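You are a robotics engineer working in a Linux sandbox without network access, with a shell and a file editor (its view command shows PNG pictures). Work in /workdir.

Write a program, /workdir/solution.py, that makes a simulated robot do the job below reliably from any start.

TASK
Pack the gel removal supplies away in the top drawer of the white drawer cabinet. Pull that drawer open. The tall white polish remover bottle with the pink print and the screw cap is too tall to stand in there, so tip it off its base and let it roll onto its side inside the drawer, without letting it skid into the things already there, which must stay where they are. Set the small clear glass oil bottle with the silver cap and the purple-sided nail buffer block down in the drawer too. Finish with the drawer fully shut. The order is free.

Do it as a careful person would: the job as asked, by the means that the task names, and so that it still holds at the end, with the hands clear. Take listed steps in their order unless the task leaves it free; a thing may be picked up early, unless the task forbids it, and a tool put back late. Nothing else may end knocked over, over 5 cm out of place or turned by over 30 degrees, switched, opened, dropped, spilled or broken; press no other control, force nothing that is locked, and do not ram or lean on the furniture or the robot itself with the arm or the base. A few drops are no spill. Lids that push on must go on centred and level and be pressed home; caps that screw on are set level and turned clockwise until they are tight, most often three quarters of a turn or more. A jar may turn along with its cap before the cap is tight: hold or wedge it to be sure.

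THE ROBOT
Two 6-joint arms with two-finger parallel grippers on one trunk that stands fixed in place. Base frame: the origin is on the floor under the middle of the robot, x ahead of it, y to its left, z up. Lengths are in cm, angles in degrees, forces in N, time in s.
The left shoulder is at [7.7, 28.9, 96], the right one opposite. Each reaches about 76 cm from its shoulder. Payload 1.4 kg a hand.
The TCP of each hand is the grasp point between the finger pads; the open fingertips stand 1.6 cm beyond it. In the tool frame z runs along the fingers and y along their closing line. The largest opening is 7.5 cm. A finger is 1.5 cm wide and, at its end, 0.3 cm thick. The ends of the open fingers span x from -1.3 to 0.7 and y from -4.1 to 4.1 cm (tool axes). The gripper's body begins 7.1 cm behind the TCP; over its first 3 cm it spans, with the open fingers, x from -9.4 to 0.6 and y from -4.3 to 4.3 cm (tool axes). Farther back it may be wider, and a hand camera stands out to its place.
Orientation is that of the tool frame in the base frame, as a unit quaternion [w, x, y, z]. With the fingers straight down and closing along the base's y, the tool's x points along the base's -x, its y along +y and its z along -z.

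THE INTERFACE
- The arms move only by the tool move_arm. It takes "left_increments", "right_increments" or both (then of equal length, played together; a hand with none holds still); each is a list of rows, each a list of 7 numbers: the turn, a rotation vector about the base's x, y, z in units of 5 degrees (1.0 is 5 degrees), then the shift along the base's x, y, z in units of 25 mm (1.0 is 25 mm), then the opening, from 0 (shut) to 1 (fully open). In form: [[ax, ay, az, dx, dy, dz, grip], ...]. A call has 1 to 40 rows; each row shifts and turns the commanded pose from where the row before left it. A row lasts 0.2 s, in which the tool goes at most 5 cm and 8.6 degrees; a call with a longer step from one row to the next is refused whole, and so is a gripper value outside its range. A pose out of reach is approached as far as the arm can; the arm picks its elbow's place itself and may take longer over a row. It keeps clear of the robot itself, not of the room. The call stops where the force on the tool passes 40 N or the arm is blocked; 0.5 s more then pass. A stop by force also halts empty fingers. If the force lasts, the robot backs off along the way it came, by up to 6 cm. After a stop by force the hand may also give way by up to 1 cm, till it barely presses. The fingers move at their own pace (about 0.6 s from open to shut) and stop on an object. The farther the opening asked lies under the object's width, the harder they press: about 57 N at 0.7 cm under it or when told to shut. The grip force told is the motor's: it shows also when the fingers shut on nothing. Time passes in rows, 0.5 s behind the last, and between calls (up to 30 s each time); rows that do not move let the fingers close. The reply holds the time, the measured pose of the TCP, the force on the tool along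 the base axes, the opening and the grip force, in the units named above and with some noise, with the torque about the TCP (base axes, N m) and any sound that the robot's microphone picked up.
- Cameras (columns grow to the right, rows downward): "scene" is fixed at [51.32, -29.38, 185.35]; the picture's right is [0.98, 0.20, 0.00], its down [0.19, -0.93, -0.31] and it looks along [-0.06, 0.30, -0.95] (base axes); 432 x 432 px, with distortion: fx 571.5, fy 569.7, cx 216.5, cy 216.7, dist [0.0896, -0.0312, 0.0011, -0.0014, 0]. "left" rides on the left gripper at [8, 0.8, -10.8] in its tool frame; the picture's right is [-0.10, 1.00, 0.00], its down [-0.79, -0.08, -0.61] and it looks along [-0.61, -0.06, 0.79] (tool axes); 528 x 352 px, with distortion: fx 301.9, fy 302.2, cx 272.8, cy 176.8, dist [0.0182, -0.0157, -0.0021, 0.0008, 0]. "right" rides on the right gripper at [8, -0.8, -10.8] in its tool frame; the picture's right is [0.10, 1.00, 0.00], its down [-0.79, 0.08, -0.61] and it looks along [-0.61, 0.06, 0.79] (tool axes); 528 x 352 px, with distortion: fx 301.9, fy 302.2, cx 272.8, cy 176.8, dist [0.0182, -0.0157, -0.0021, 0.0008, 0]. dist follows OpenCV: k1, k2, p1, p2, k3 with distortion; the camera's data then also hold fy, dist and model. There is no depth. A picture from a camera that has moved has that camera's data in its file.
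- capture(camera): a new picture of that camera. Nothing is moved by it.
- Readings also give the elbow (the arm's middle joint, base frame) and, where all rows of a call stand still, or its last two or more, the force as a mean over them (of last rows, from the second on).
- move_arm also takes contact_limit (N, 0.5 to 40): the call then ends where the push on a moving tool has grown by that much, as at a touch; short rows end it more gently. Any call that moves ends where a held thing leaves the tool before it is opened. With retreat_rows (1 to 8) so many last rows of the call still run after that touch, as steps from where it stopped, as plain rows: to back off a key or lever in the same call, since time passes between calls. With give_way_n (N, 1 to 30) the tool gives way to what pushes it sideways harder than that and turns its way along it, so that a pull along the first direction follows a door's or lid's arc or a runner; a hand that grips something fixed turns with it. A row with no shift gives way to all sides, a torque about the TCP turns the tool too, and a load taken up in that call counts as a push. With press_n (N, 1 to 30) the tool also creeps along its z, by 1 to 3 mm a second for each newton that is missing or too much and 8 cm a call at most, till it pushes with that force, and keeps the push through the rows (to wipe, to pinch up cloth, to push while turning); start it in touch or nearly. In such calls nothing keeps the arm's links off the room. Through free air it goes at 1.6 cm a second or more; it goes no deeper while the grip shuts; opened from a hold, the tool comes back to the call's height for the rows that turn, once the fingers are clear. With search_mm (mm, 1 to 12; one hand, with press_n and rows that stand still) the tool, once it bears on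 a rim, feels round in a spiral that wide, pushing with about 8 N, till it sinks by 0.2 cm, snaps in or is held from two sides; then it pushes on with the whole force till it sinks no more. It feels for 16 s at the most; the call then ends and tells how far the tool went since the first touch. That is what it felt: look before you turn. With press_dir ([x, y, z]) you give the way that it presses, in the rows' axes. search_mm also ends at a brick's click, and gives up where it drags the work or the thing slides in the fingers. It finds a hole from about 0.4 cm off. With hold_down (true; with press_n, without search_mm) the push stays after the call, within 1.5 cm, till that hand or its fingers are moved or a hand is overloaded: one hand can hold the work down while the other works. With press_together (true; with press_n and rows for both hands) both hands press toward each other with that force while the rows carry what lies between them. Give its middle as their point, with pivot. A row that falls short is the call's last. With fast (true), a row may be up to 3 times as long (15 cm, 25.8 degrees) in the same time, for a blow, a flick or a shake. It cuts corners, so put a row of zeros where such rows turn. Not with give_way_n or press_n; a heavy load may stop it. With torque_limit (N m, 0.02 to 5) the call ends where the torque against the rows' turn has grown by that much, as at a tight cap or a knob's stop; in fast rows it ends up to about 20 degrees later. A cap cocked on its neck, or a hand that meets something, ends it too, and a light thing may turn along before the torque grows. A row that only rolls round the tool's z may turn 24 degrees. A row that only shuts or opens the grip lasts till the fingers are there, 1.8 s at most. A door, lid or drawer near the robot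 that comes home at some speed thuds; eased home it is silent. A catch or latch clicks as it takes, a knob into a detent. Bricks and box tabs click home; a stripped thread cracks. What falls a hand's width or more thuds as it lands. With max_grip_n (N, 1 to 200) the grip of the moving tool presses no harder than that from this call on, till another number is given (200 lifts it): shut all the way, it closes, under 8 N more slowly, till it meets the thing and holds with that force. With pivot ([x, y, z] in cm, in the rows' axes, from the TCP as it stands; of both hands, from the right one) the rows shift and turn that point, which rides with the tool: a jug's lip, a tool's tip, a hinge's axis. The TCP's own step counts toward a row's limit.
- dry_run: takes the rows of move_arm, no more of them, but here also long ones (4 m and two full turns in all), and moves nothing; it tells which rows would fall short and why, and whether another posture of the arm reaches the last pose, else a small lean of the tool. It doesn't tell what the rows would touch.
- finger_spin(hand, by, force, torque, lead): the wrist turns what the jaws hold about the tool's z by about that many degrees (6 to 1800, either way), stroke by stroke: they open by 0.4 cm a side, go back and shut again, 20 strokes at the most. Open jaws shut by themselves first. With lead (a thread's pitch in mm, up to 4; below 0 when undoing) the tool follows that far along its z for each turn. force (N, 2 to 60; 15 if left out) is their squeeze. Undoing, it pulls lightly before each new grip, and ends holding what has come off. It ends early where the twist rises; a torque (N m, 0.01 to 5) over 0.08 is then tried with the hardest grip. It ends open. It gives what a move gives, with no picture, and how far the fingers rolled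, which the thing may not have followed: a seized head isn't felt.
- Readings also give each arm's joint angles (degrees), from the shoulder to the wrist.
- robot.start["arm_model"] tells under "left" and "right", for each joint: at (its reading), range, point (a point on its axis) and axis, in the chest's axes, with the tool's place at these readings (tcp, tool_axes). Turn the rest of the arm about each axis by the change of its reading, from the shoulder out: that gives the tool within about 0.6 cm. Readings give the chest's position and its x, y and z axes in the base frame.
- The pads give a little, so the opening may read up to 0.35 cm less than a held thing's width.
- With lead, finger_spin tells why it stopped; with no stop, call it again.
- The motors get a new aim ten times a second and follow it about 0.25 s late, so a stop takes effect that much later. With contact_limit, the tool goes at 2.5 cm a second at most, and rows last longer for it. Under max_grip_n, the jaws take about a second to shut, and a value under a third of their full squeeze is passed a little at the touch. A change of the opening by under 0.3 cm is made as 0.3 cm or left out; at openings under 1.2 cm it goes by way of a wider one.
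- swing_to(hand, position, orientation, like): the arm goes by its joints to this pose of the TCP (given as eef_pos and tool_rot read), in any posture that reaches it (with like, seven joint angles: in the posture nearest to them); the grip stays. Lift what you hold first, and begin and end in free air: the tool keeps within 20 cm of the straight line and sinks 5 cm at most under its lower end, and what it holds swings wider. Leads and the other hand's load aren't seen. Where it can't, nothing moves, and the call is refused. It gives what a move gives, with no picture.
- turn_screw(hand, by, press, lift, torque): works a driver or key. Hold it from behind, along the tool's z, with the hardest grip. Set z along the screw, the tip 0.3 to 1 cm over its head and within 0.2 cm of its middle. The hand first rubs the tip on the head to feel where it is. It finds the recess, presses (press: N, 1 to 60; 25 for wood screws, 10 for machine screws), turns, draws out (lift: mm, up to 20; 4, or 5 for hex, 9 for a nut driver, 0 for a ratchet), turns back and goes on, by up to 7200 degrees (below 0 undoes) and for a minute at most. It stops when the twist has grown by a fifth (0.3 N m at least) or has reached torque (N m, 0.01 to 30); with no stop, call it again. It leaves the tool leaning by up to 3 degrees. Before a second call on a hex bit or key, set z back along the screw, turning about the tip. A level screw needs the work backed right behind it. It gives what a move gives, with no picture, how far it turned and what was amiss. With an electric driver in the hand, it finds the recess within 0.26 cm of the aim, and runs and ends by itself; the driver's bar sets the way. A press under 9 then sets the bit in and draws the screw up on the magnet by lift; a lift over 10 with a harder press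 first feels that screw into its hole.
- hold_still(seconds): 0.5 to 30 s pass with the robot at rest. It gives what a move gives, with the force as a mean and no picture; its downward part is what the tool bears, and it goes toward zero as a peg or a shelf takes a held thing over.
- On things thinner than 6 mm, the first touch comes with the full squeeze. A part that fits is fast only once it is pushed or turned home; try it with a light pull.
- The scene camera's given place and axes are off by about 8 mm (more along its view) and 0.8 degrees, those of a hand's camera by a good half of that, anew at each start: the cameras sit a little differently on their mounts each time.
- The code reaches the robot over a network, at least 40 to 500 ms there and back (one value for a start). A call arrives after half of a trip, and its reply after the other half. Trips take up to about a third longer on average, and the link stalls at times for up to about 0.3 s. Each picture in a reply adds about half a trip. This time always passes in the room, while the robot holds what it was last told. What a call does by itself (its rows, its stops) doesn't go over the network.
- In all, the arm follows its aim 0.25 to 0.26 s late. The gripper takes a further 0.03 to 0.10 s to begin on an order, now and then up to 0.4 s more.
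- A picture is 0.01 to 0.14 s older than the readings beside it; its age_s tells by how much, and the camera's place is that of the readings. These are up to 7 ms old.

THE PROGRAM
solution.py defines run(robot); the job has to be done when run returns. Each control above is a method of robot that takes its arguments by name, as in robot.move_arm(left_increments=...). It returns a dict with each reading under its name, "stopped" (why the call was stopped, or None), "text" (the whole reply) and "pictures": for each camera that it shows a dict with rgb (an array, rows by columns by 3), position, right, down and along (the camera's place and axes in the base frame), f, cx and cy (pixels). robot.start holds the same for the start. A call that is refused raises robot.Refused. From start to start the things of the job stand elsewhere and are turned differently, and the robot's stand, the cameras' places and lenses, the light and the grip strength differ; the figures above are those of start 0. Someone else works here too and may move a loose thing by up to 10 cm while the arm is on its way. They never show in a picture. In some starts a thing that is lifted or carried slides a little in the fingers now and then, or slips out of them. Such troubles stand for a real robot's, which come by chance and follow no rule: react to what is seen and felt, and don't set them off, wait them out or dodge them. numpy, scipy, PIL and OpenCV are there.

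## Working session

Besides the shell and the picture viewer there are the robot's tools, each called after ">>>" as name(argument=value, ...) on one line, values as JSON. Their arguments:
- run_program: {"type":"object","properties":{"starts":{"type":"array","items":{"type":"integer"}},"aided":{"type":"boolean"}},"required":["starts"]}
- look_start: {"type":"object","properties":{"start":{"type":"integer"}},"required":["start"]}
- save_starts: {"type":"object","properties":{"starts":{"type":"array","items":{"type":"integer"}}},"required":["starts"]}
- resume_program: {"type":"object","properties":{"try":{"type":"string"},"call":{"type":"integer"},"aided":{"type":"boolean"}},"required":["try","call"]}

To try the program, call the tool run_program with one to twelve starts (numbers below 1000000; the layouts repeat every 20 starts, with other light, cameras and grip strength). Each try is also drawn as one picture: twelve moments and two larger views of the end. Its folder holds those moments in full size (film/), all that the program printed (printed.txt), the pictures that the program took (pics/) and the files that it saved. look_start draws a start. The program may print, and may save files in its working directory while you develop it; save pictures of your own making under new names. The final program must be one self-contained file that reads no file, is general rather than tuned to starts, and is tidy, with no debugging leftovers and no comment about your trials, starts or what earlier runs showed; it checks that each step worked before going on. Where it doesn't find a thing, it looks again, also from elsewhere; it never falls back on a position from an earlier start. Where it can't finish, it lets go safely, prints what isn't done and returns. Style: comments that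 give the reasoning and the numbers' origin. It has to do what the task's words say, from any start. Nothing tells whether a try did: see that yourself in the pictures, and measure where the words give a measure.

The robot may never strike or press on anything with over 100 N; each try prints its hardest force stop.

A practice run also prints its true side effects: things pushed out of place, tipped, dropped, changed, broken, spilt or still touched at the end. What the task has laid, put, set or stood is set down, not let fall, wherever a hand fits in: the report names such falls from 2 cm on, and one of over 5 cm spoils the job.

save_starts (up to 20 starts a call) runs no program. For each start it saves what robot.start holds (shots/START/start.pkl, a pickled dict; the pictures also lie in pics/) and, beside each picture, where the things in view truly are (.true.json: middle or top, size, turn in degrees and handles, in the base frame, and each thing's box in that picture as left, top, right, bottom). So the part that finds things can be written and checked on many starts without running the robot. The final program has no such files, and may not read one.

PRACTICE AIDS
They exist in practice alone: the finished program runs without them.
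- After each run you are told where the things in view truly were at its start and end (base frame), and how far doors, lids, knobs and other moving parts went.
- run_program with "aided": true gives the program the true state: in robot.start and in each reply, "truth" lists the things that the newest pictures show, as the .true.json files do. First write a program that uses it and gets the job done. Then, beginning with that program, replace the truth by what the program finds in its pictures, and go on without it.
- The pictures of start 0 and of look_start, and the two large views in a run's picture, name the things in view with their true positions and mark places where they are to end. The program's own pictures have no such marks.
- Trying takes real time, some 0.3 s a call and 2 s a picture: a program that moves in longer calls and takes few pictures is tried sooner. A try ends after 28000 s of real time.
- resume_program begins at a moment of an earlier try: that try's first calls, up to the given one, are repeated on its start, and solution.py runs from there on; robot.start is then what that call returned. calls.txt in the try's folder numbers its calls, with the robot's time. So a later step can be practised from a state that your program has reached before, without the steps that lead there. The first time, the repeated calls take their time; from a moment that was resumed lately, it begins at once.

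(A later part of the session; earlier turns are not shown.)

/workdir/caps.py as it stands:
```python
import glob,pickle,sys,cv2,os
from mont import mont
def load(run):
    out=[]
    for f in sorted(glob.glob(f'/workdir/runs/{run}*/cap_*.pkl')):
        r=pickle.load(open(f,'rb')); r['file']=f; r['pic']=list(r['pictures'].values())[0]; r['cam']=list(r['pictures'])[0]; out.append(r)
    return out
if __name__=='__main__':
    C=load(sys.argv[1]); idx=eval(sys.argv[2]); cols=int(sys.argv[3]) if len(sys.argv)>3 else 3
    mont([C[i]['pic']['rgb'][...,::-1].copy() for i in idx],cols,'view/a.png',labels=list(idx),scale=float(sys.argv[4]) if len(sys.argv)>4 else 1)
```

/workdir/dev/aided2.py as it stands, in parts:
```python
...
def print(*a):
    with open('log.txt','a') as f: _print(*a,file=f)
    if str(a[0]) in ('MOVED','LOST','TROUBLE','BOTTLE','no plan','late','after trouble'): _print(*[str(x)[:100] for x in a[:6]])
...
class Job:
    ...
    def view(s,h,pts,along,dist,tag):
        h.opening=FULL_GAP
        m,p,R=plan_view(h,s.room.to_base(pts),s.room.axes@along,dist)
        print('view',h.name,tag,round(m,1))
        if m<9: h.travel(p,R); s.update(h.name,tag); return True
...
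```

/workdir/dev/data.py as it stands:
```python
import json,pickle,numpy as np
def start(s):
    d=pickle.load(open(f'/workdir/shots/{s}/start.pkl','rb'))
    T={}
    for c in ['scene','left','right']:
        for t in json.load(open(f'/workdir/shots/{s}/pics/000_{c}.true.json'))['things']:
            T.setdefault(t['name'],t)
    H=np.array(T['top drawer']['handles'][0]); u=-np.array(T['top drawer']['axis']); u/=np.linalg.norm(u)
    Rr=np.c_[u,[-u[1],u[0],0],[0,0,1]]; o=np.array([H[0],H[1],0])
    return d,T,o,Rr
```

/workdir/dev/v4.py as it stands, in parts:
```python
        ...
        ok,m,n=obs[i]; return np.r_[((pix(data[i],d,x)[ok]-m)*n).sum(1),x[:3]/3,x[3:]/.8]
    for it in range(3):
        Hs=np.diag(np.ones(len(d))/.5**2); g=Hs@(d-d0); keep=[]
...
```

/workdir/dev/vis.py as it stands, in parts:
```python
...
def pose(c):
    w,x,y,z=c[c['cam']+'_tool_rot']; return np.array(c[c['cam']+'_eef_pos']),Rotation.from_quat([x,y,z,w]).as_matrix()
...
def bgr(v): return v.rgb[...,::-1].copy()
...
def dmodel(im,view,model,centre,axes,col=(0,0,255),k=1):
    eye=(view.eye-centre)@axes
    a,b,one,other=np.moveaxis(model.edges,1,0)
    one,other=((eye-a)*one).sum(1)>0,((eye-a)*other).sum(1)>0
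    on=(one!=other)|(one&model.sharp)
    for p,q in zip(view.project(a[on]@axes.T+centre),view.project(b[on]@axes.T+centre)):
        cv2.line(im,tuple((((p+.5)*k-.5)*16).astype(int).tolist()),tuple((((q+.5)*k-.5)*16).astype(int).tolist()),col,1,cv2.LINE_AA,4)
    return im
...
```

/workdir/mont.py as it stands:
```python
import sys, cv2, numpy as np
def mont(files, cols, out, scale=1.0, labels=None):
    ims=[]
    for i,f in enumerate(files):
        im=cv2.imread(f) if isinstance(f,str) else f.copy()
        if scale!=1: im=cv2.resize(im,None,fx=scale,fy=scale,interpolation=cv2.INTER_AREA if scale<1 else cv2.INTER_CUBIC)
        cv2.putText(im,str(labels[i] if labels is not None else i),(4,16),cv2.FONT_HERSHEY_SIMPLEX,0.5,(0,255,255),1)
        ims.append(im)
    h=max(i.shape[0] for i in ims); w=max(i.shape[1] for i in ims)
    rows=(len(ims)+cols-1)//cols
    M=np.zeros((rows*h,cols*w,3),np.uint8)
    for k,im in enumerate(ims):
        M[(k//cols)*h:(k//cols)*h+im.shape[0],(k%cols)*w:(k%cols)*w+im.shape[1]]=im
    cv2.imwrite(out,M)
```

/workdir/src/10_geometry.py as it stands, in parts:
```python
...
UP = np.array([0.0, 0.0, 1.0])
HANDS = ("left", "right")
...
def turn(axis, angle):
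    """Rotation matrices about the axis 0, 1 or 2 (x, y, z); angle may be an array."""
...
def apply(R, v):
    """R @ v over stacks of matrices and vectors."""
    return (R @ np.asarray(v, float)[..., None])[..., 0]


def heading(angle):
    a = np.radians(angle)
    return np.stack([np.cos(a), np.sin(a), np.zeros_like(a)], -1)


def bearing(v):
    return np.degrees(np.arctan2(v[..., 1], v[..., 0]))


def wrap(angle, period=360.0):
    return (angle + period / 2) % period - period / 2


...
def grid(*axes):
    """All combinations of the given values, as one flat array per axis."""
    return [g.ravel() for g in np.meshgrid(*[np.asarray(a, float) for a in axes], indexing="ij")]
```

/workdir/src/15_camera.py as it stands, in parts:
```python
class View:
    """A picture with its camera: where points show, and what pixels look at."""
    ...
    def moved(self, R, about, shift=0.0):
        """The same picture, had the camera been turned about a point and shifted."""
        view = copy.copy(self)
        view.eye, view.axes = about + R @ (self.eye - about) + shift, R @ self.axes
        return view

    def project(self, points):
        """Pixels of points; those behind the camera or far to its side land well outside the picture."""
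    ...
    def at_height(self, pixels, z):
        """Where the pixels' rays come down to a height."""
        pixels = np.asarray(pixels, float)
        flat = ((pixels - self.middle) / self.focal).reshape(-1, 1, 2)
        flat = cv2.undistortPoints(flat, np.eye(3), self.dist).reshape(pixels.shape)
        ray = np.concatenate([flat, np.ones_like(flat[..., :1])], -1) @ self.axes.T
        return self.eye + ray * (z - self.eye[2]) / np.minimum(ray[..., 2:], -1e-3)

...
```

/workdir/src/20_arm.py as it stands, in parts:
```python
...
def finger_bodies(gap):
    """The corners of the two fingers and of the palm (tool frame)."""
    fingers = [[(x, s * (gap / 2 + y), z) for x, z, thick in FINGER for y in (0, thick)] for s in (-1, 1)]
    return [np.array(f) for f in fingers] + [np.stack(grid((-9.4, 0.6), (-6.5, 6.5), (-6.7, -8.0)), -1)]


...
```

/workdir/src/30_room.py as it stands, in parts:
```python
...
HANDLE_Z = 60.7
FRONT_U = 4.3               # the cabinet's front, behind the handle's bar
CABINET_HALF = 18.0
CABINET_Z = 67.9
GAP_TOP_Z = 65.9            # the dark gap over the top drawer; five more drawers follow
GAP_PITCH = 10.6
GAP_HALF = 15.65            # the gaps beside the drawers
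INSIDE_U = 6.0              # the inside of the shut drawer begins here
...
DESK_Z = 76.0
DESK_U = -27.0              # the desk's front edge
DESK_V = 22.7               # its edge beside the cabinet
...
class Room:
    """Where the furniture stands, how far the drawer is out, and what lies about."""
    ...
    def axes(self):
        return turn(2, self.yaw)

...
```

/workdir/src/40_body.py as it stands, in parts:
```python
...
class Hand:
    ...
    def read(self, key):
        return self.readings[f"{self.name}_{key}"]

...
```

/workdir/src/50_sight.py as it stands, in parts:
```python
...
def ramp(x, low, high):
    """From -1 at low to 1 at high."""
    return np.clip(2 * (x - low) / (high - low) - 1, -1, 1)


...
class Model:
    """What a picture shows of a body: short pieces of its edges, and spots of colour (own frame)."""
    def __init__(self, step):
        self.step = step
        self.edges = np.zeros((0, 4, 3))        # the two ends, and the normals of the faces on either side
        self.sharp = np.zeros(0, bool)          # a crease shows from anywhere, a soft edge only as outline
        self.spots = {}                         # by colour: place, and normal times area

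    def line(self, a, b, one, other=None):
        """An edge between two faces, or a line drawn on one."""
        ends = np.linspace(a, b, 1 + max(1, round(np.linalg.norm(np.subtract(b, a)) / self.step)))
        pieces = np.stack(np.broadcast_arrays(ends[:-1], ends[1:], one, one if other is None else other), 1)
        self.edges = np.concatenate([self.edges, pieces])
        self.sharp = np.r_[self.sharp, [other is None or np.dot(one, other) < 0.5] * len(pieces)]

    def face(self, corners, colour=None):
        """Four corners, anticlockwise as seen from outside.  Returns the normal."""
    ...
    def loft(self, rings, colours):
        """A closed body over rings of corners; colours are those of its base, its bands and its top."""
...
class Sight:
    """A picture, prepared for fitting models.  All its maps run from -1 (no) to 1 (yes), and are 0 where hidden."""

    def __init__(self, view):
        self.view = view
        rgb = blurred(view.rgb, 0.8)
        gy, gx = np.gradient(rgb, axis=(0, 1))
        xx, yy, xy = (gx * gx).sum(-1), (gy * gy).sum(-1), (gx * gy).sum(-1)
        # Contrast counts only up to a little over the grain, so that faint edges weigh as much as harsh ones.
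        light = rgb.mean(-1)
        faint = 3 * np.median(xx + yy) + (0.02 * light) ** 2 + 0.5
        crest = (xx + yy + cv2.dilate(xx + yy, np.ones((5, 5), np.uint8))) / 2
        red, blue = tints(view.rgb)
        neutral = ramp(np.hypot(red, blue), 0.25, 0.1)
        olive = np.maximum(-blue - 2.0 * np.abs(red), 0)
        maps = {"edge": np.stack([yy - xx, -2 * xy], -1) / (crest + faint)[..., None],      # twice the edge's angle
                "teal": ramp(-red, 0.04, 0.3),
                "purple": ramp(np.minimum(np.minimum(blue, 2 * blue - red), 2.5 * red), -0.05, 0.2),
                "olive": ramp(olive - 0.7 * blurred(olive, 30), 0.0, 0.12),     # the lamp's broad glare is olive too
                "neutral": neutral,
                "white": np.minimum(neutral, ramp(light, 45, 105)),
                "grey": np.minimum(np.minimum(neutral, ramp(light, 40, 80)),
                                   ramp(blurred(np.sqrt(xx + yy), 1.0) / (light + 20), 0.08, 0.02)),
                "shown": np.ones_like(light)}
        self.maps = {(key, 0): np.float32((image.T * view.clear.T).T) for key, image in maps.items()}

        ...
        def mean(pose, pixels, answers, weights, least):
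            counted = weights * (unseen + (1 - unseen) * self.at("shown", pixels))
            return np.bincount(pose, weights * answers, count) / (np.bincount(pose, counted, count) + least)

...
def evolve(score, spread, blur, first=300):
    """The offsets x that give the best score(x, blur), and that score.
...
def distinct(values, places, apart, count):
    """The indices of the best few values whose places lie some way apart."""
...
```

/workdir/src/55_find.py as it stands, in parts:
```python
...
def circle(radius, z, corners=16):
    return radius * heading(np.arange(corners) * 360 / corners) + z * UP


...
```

View /workdir/view/a.png

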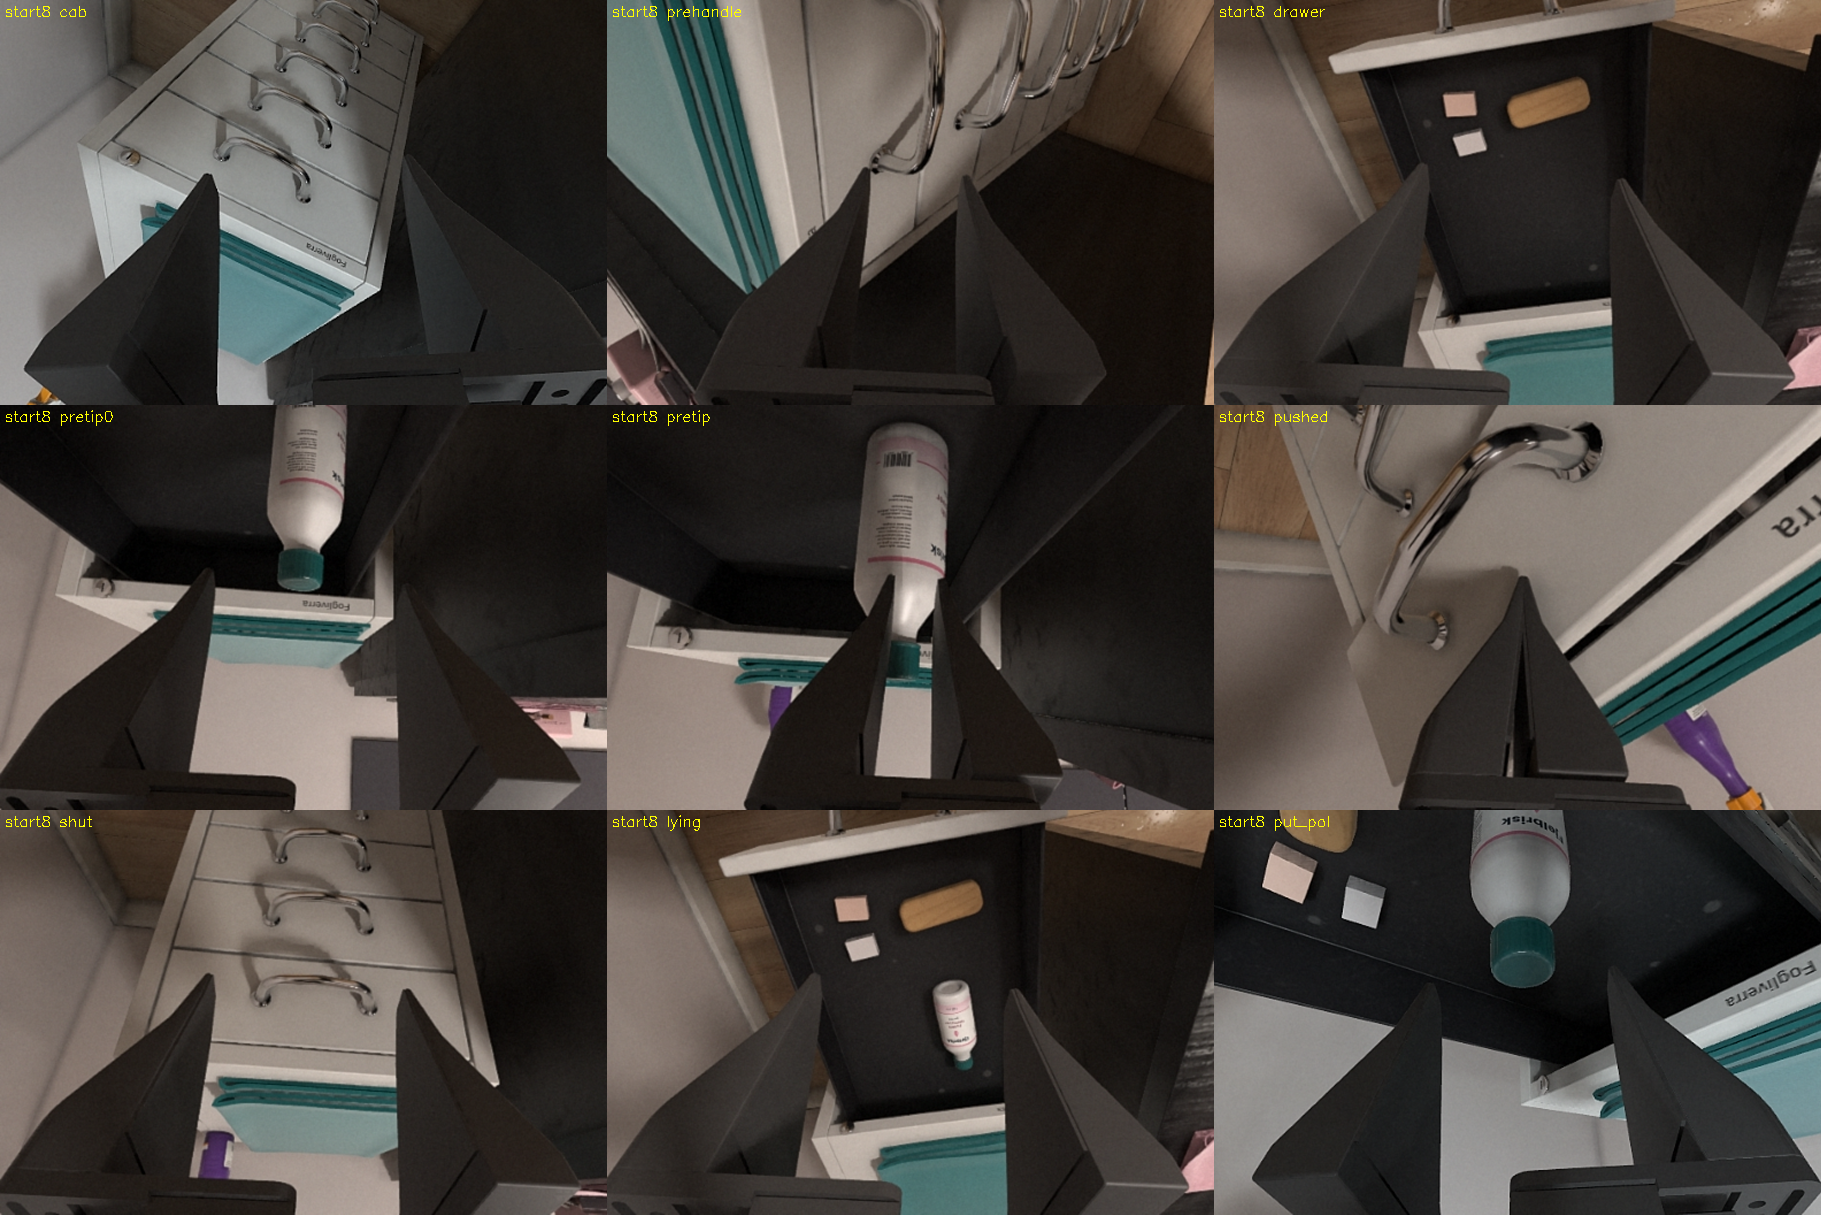

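```bash
cd /workdir && cat > src/52_furniture.py <<'EOF'
# --------------------------------------------------------------------------
# Finding the furniture (models in the room's frame).
# --------------------------------------------------------------------------

OUT, LEFT = np.array([-1.0, 0.0, 0.0]), np.array([0.0, 1.0, 0.0])


def level(u0, u1, v0, v1, z):
    return [(u0, v0, z), (u1, v0, z), (u1, v1, z), (u0, v1, z)]


def add_bar(model, z):
    """A handle's bar: 0.9 cm thick and a little bowed."""
    ring = 0.45 * heading(np.arange(0, 360, 45))[:, [1, 2, 0]]
    model.loft([ring + (u, v, z) for u, v in ((0.6, -4.1), (0.05, -1.5), (0.05, 1.5), (0.6, 4.1))], [None] * 5)


def cabinet_model(shut, desk=False):
    """The cabinet's top with its towel and the rail over the top drawer; and what that drawer hides when it is out."""
    model = Model(2.0)
    model.face(level(8, 48, -7.5, 15.5, CABINET_Z + 2), "teal")
    model.face(level(FRONT_U + 0.5, 40, -17, -10.5, CABINET_Z), "white")
    model.line((FRONT_U, -CABINET_HALF, CABINET_Z), (FRONT_U, CABINET_HALF, CABINET_Z), OUT, UP)
    heights = GAP_TOP_Z - GAP_PITCH * np.arange(5 if shut else 1)
    low = heights[-1] - (0 if shut else GAP_PITCH)
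    for z in heights:
        model.line((FRONT_U, -GAP_HALF, z), (FRONT_U, GAP_HALF, z), OUT)
    for side in (-1, 1):
        corner = np.array([FRONT_U, side * CABINET_HALF, CABINET_Z])
        model.line(corner, corner - 30 * OUT, side * LEFT, UP)
        model.line(corner, (FRONT_U, corner[1], low), side * LEFT, OUT)
        model.line((FRONT_U, side * GAP_HALF, GAP_TOP_Z), (FRONT_U, side * GAP_HALF, low), OUT)
    bottom = low if shut else GAP_TOP_Z
    model.face([(FRONT_U, v, z) for v, z in ((17.5, bottom), (-17.5, bottom), (-17.5, CABINET_Z), (17.5, CABINET_Z))], "white")
    if desk:
        model.face(level(DESK_U, 20, DESK_V, 50, DESK_Z), "neutral")
        model.line((DESK_U, DESK_V, DESK_Z), (DESK_U, 70, DESK_Z), OUT, UP)
        model.line((DESK_U, DESK_V, DESK_Z), (30, DESK_V, DESK_Z), -LEFT, UP)
    return model


def drawer_model(shut):
    """The top drawer's handle; and its front, where that stands out."""
    model = Model(1.0)
    add_bar(model, HANDLE_Z)
    if not shut:
        model.loft([level(FRONT_U, INSIDE_U - 0.1, -15.5, 15.5, z) for z in (55.5, GAP_TOP_Z - 0.1)], [None, None, "white"])
    return model


def find_room(sight):
    """The room's frame from a wide picture, good to about 3 cm; and the score."""
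    model = cabinet_model(shut=True, desk=True)
    # Wherever the cabinet stands, its towel covers the middle of the teal in the picture.
    teal = (sight.maps["teal", 0] > 0.8).astype(np.uint8)
    rows, columns = np.nonzero(cv2.erode(teal, np.ones((15, 15), np.uint8)))
    if not len(rows):
        return None, 0.0
    middle = sight.view.at_height([np.median(columns), np.median(rows)], CABINET_Z + 2) * [1, 1, 0]
    u, v, yaw = grid(range(8, 41, 3), range(-6, 16, 3), range(-100, 101, 8))        # it faces the robot, more or less
    poses = np.c_[middle - apply(turn(2, yaw), np.c_[u, v, 0 * u]), yaw]

    def score(pose, blur):
        return sight.score(model, pose[:, :3], turn(2, pose[:, 3]), blur, unseen=0.7)

    fits = []
    for i in distinct(score(poses, 8.0), poses * [1, 1, 1, 0.3], 8.0, 3):
        x, value = evolve(lambda x, blur: score(poses[i] + x, blur), (2.5, 2.5, 1.5, 4.0), 6.0)
        fits.append((value, *(poses[i] + x)))
    value, x, y, _, yaw = max(fits)
    return Room((x, y), yaw), value


EOF
cat > dev/f3.py <<'EOF'
import sys; sys.path[:0]=['dev','.']
from vis import *
from data import start
E=[];ims=[];lab=[]
for s in range(60):
    d,T,o,Rr=start(s); S=Sight(View(d['pictures']['scene'])); t0=time.time()
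    room,val=find_room(S); e=np.r_[(room.origin-o)[:2],wrap(room.yaw-bearing(Rr[:,0]))]; E.append(np.r_[e,val])
    if np.abs(e).max()>2.5 or val<.2: print(s,e,'%.2f %.1fs'%(val,time.time()-t0)); ims.append(dmodel(bgr(S.view),S.view,cabinet_model(True,True),room.origin,room.axes)); lab.append(s)
E=np.array(E); print(E.mean(0),E.std(0),E.min(0),E.max(0))
if ims: mont(ims[:12],4,'view/a.png',1,lab)
EOF
python3 dev/f3.py
```

```text
1 [ 4.34 -0.7   0.44] 0.38 1.1s
7 [ 3.13 -1.38 -0.8 ] 0.33 1.1s
14 [-2.66 -0.37  0.28] 0.40 1.1s
23 [ 2.98  0.51 -1.84] 0.33 1.0s
35 [3.4  3.1  0.23] 0.38 1.0s
36 [ 2.75  0.67 -0.97] 0.35 1.1s
38 [ 3.08  0.87 -0.21] 0.42 1.1s
41 [ 2.74 -0.07  0.73] 0.35 1.1s
42 [-0.56 -2.08 -4.4 ] 0.35 1.1s
43 [ 3.3  -3.26 -1.19] 0.30 1.0s
55 [ 3.65  2.83 -1.54] 0.37 1.1s
56 [ 2.8  -2.31  0.08] 0.32 1.1s
58 [ 3.36  0.32 -0.12] 0.38 1.1s
59 [ 4.32  0.26 -0.6 ] 0.46 1.1s
[ 0.7   0.08 -0.02  0.43] [1.7  1.2  0.88 0.07] [-2.66 -3.26 -4.4   0.3 ] [4.34 3.1  1.84 0.64]
```

View /workdir/view/a.png

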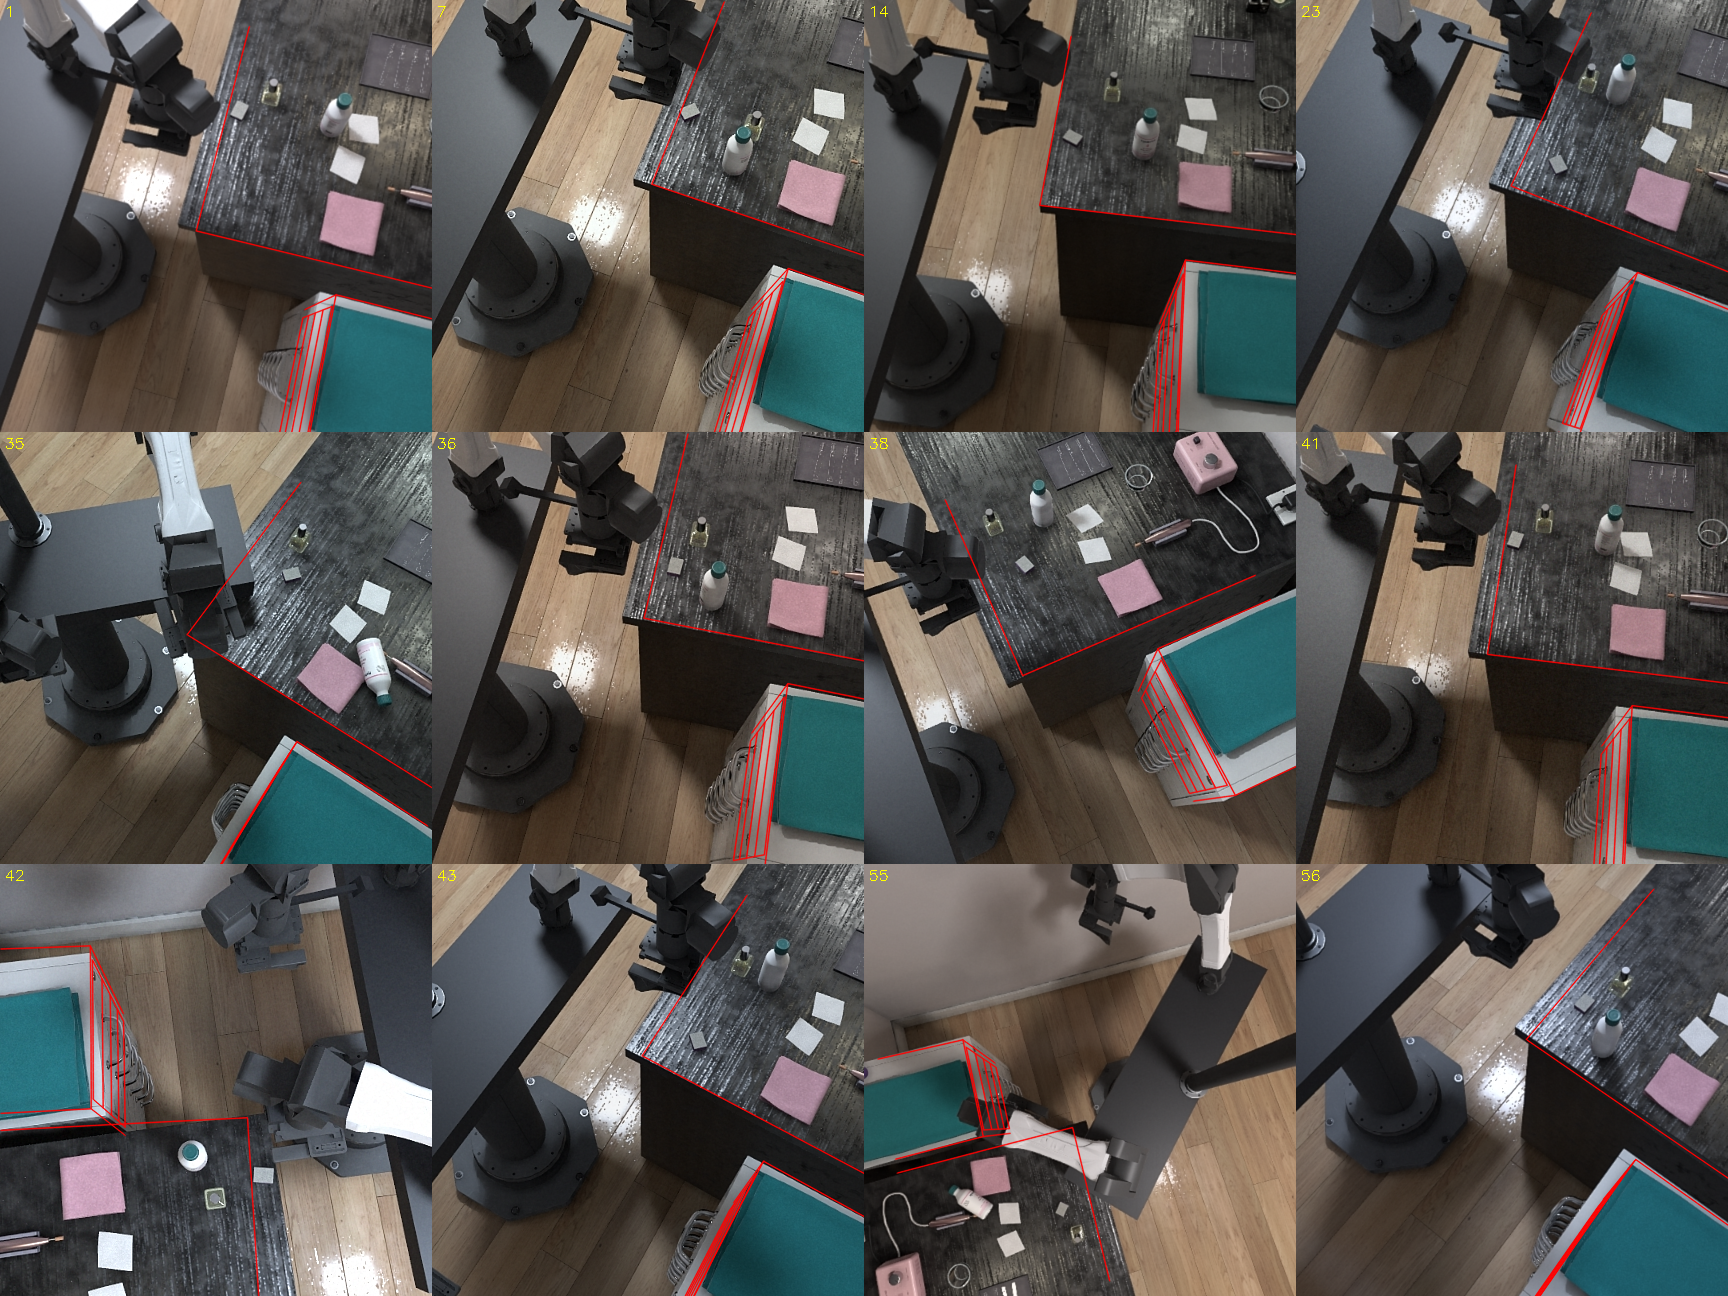

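```bash
cd /workdir && python3 - <<'EOF'
s=open('src/50_sight.py').read()
s=s.replace('''    def __init__(self, view):
        self.view = view
        rgb = blurred''','''    def __init__(self, view, furniture=False):
        self.view = view
        rgb = blurred''')
s=s.replace('''        neutral = ramp(''','''        if furniture:
            # The folds of the teal towel run beside the cabinet's edges and would be taken for them.
            faint[cv2.dilate(np.uint8(red < -0.2), np.ones((5, 5), np.uint8)) > 0] = np.inf
        neutral = ramp(''')
open('src/50_sight.py','w').write(s)
s=open('src/52_furniture.py').read()
a=s.index('def cabinet_model('); b=s.index('def drawer_model(')
s=s[:a]+'''def cabinet_model(gaps, low):
    """The cabinet from its towel down to a height, with so many of the gaps over its drawers."""
    model = Model(2.0)
    model.face(level(7.5, 48, -7.5, 15.5, CABINET_Z + 2), "teal")
    model.face(level(FRONT_U + 0.5, 40, -17, -10.5, CABINET_Z), "white")
    model.face(level(FRONT_U, 6.0, -17, 17, CABINET_Z), "white")
    model.face([(FRONT_U, v, z) for v, z in ((17.5, low), (-17.5, low), (-17.5, CABINET_Z), (17.5, CABINET_Z))], "white")
    model.line((FRONT_U, -CABINET_HALF, CABINET_Z), (FRONT_U, CABINET_HALF, CABINET_Z), OUT, UP)
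    for z in GAP_TOP_Z - GAP_PITCH * np.arange(gaps):
        model.line((FRONT_U, -GAP_HALF, z), (FRONT_U, GAP_HALF, z), OUT)
    for side in (-1, 1):
        corner = np.array([FRONT_U, side * CABINET_HALF, CABINET_Z])
        model.line(corner, corner - 30 * OUT, side * LEFT, UP)
        model.line(corner, (FRONT_U, corner[1], low), side * LEFT, OUT)
        if gaps > 1:
            model.line((FRONT_U, side * GAP_HALF, GAP_TOP_Z), (FRONT_U, side * GAP_HALF, low), OUT)
    return model


'''+s[b:]
s=s.replace('''    model = cabinet_model(shut=True, desk=True)
''','''    model = cabinet_model(0, 30.0)
    model.face(level(DESK_U, 20, DESK_V, 50, DESK_Z), "neutral")
    model.line((DESK_U, DESK_V, DESK_Z), (DESK_U, 70, DESK_Z), OUT, UP)
    model.line((DESK_U, DESK_V, DESK_Z), (30, DESK_V, DESK_Z), -LEFT, UP)
''')
open('src/52_furniture.py','w').write(s)
EOF
sed -i "s/Sight(View(d\['pictures'\]\['scene'\]))/Sight(View(d['pictures']['scene']),True)/; s/cabinet_model(True,True)/cabinet_model(0,30)/" dev/f3.py; python3 dev/f3.py
```

```text
14 [-2.83 -0.8  -0.03] 0.49 0.8s
21 [-3.26  0.12  0.9 ] 0.43 0.8s
43 [ 0.08 -4.14 -0.9 ] 0.35 0.8s
54 [-2.55 -0.67  0.66] 0.58 0.8s
[-0.38 -0.09  0.21  0.48] [1.2  1.08 0.58 0.06] [-3.26 -4.14 -1.13  0.35] [2.   2.21 1.87 0.64]
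```

```bash
cd /workdir && cat > dev/f4.py <<'EOF'
import sys; sys.path[:0]=['dev','.']
from vis import *
from data import start
def cam(d,h):
    w,x,y,z=d[h+'_tool_rot']; R=Rotation.from_quat([x,y,z,w]).as_matrix(); p=np.array(d[h+'_eef_pos'])
    return View(d['pictures'][h]).moved(R.T,p,-p)
if __name__=='__main__':
  ims=[]
  for s in range(6):
    d=start(s)[0]
    for h in HANDS:
        v=cam(d,h); print(s,h,v.eye,v.axes[:,2],v.focal,v.middle,d[h+'_finger_gap'])
        if s<2:
            im=cv2.resize(bgr(v),None,fx=1.8,fy=1.8,interpolation=cv2.INTER_CUBIC); im=(255*(im/255)**.6).astype(np.uint8)
            for b in finger_bodies(7.5)[:2]:
                for p in v.project(b): cv2.circle(im,tuple((p*1.8).astype(int).tolist()),2,(0,0,255),-1)
            ims.append(im)
  mont(ims,2,'view/a.png')
EOF
python3 dev/f4.py
```

```text
0 left [  7.98   0.78 -10.76] [-0.61 -0.06  0.79] [301.9 302.2] [272.8 176.8] 7.5
0 right [  7.99  -0.78 -10.83] [-0.61  0.06  0.79] [301.9 302.2] [272.8 176.8] 7.5
1 left [  7.95   0.78 -10.75] [-0.61 -0.06  0.79] [301.9 302.2] [272.8 176.8] 7.5
1 right [  7.96  -0.73 -10.86] [-0.61  0.06  0.79] [301.9 302.2] [272.8 176.8] 7.5
2 left [  7.99   0.8  -10.75] [-0.61 -0.06  0.79] [301.9 302.2] [272.8 176.8] 7.5
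2 right [  7.96  -0.74 -10.82] [-0.61  0.06  0.79] [301.9 302.2] [272.8 176.8] 7.5
3 left [  7.99   0.85 -10.77] [-0.61 -0.06  0.79] [301.9 302.2] [272.8 176.8] 7.51
3 right [  8.01  -0.76 -10.8 ] [-0.61  0.06  0.79] [301.9 302.2] [272.8 176.8] 7.51
4 left [  8.04   0.8  -10.77] [-0.61 -0.06  0.79] [301.9 302.2] [272.8 176.8] 7.52
4 right [  8.04  -0.77 -10.82] [-0.61  0.06  0.79] [301.9 302.2] [272.8 176.8] 7.52
5 left [  7.98   0.79 -10.75] [-0.61 -0.06  0.79] [301.9 302.2] [272.8 176.8] 7.5
5 right [  8.01  -0.77 -10.81] [-0.61  0.06  0.79] [301.9 302.2] [272.8 176.8] 7.5
```

View /workdir/view/a.png

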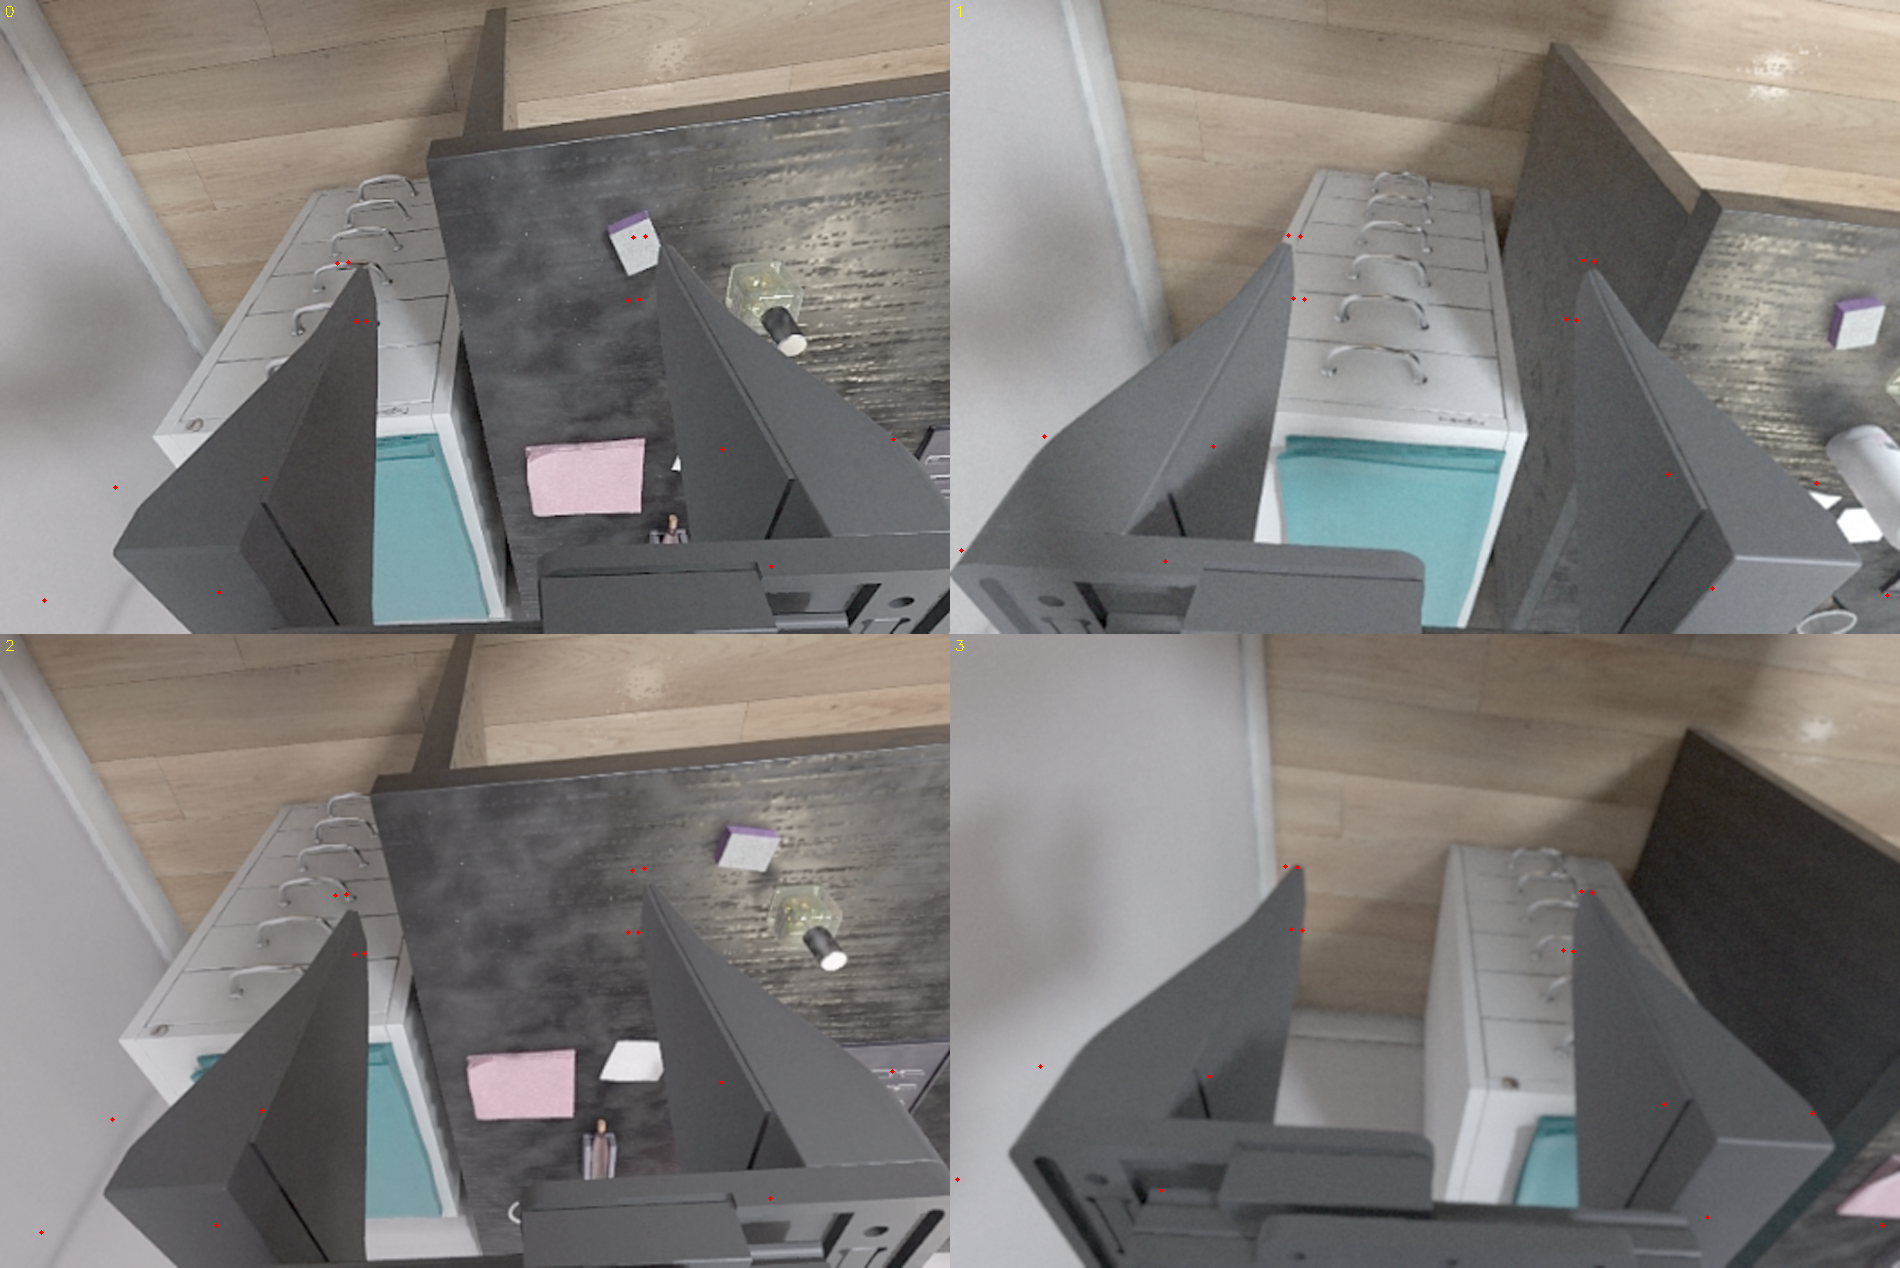

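```bash
cd /workdir && cat > dev/f5.py <<'EOF'
import sys; sys.path[:0]=['dev','.']
from vis import *
from data import start
from f4 import cam
from scipy.optimize import minimize
def outline(t):
    return [(t[0],0,-3.7),(t[1],0,1.2),(0.4,t[2],t[3]),(0.6,t[4],t[5]),(0.6,t[6],t[7]),(0.6,t[8],-6.7)]
def fmodel(t):
    m=Model(0.5)
    for s in (-1,1):
        P=[(x,s*(3.75+y),z) for x,y,z in outline(t)]
        for a,b in zip(P,P[1:]): m.line(a,b,(1,0,0))
    return m
t=np.array([-6,-1.3,.15,1.6,.6,-.8,2.2,-5.0,2.3])
S=[Sight(cam(start(s)[0],h)) for s in range(40) for h in HANDS]
I=np.eye(3)
def fit(s,m): return evolve(lambda x,b:s.score(m,-x,np.broadcast_to(I,(len(x),3,3)),b),(.3,.3,.3),6.0)
for it in range(4):
    m=fmodel(t); F=[fit(s,m) for s in S]; X=np.array([f[0] for f in F]); V=np.array([f[1] for f in F])
    print(it,t,'L',X[::2].mean(0),'R',X[1::2].mean(0),X.std(0),V.mean(),V.min())
    X0=X-X.mean(0)
    for blur in ((4,2.5) if it==0 else (2.5,1.5)):
        def cost(t):
            m=fmodel(t); return -np.mean([s.score(m,-x[None],I[None],blur)[0] for s,x in zip(S[:40],X0)])
        t=minimize(cost,t,method='Powell',options=dict(maxfev=350,xtol=.02,direc=np.eye(9)*.1)).x
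print(np.array(outline(t)))
m=fmodel(t); order=np.argsort(V)[[0,1,2,3,40,70]]
mont([dmodel((255*(bgr(S[i].view)/255)**.6).astype(np.uint8),S[i].view,m,-fit(S[i],m)[0],I) for i in order],3,'view/a.png',1,['%d %.2f'%(i,V[i]) for i in order])
EOF
python3 dev/f5.py
```

```text
0 [-6.   -1.3   0.15  1.6   0.6  -0.8   2.2  -5.    2.3 ] L [-0.03  0.08  0.26] R [-0.2   0.02  0.03] [0.34 0.36 0.45] 0.274804225249912 0.12281706250440534
1 [-4.31 -1.23  0.17  1.81  0.66 -0.89  2.36 -5.06  2.38] L [ 0.03 -0.02  0.12] R [-0.06  0.01 -0.08] [0.38 0.27 0.37] 0.3953360726192045 0.1837171887927428
2 [-4.27 -1.    0.24  2.11  0.76 -1.14  2.37 -5.09  2.36] L [ 0.05 -0.04  0.06] R [-0.03  0.01 -0.08] [0.38 0.3  0.36] 0.4256712998877209 0.13121936365661474
3 [-4.27 -0.98  0.25  2.1   0.76 -1.15  2.36 -5.09  2.33] L [ 0.04 -0.04  0.06] R [-0.04  0.02 -0.07] [0.38 0.3  0.36] 0.4278601067328208 0.12979232292718282
[[-4.26  0.   -3.7 ]
 [-0.98  0.    1.2 ]
 [ 0.4   0.25  2.09]
 [ 0.6   0.76 -1.14]
 [ 0.6   2.36 -5.08]
 [ 0.6   2.32 -6.7 ]]
```

View /workdir/view/a.png

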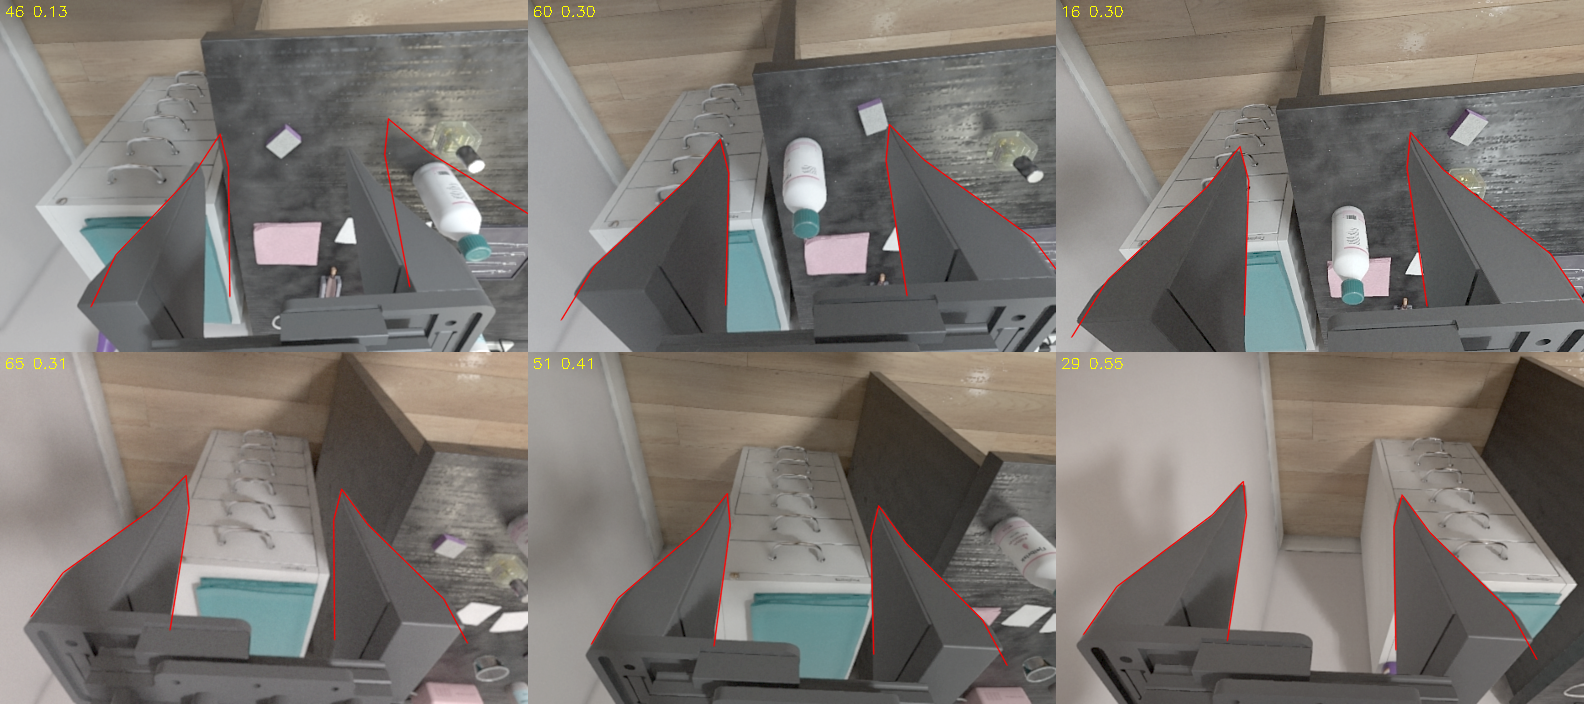

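```bash
cd /workdir && python3 - <<'EOF'
s=open('src/50_sight.py').read()
s=s.replace('''                "shown":''','''                "dark": np.minimum(neutral, ramp(light, 110, 60)),
                "shown":''')
open('src/50_sight.py','w').write(s)
s=open('dev/f5.py').read()
a=s.index('def outline'); b=s.index('S=[')
s=s[:a]+'''def outline(t):
    return [(t[0],0,-3.2),(t[1],0,1.2),(0.4,t[2],t[3]),(0.6,t[4],t[5]),(0.6,t[6],t[7]),(0.6,t[8],t[9]),(-1.5,t[10],t[9])]
def fmodel(t):
    m=Model(0.5)
    for s in (-1,1):
        P=[(x,s*(3.75+y),z) for x,y,z in outline(t)]
        for a,b in zip(P,P[1:]): m.line(a,b,(1,0,0))
        m.face([P[0],P[1],P[3],P[4]][::s],'dark')
    return m
t=np.array([-3.9,-1.0,.25,2.0,.76,-1.15,2.36,-5.1,2.35,-6.3,2.35])
'''+s[b:]
s=s.replace("(.3,.3,.3),6.0)","(.45,.45,.45),6.0,1500)").replace('np.eye(9)','np.eye(11)').replace('range(4):','range(3):')
open('dev/f5.py','w').write(s)
EOF
python3 dev/f5.py
```

```text
0 [-3.9  -1.    0.25  2.    0.76 -1.15  2.36 -5.1   2.35 -6.3   2.35] L [ 0.04 -0.03  0.08] R [-0.06  0.01 -0.03] [0.39 0.29 0.39] 0.2711643231793205 0.13121782762482354
1 [-3.97 -0.93  0.21  1.89  0.76 -1.18  2.35 -5.05  2.36 -6.3   2.43] L [ 0.04 -0.03  0.07] R [-0.05  0.01 -0.07] [0.39 0.29 0.4 ] 0.2708971830949466 0.1258661397372116
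2 [-3.94 -0.91  0.25  2.07  0.76 -1.18  2.35 -5.05  2.35 -6.3   2.45] L [ 0.05 -0.03  0.06] R [-0.05  0.02 -0.07] [0.39 0.29 0.4 ] 0.2738128008582418 0.12699767797929667
[[-3.94  0.   -3.2 ]
 [-0.93  0.    1.2 ]
 [ 0.4   0.25  2.09]
 [ 0.6   0.76 -1.17]
 [ 0.6   2.35 -5.05]
 [ 0.6   2.35 -6.3 ]
 [-1.5   2.45 -6.3 ]]
```

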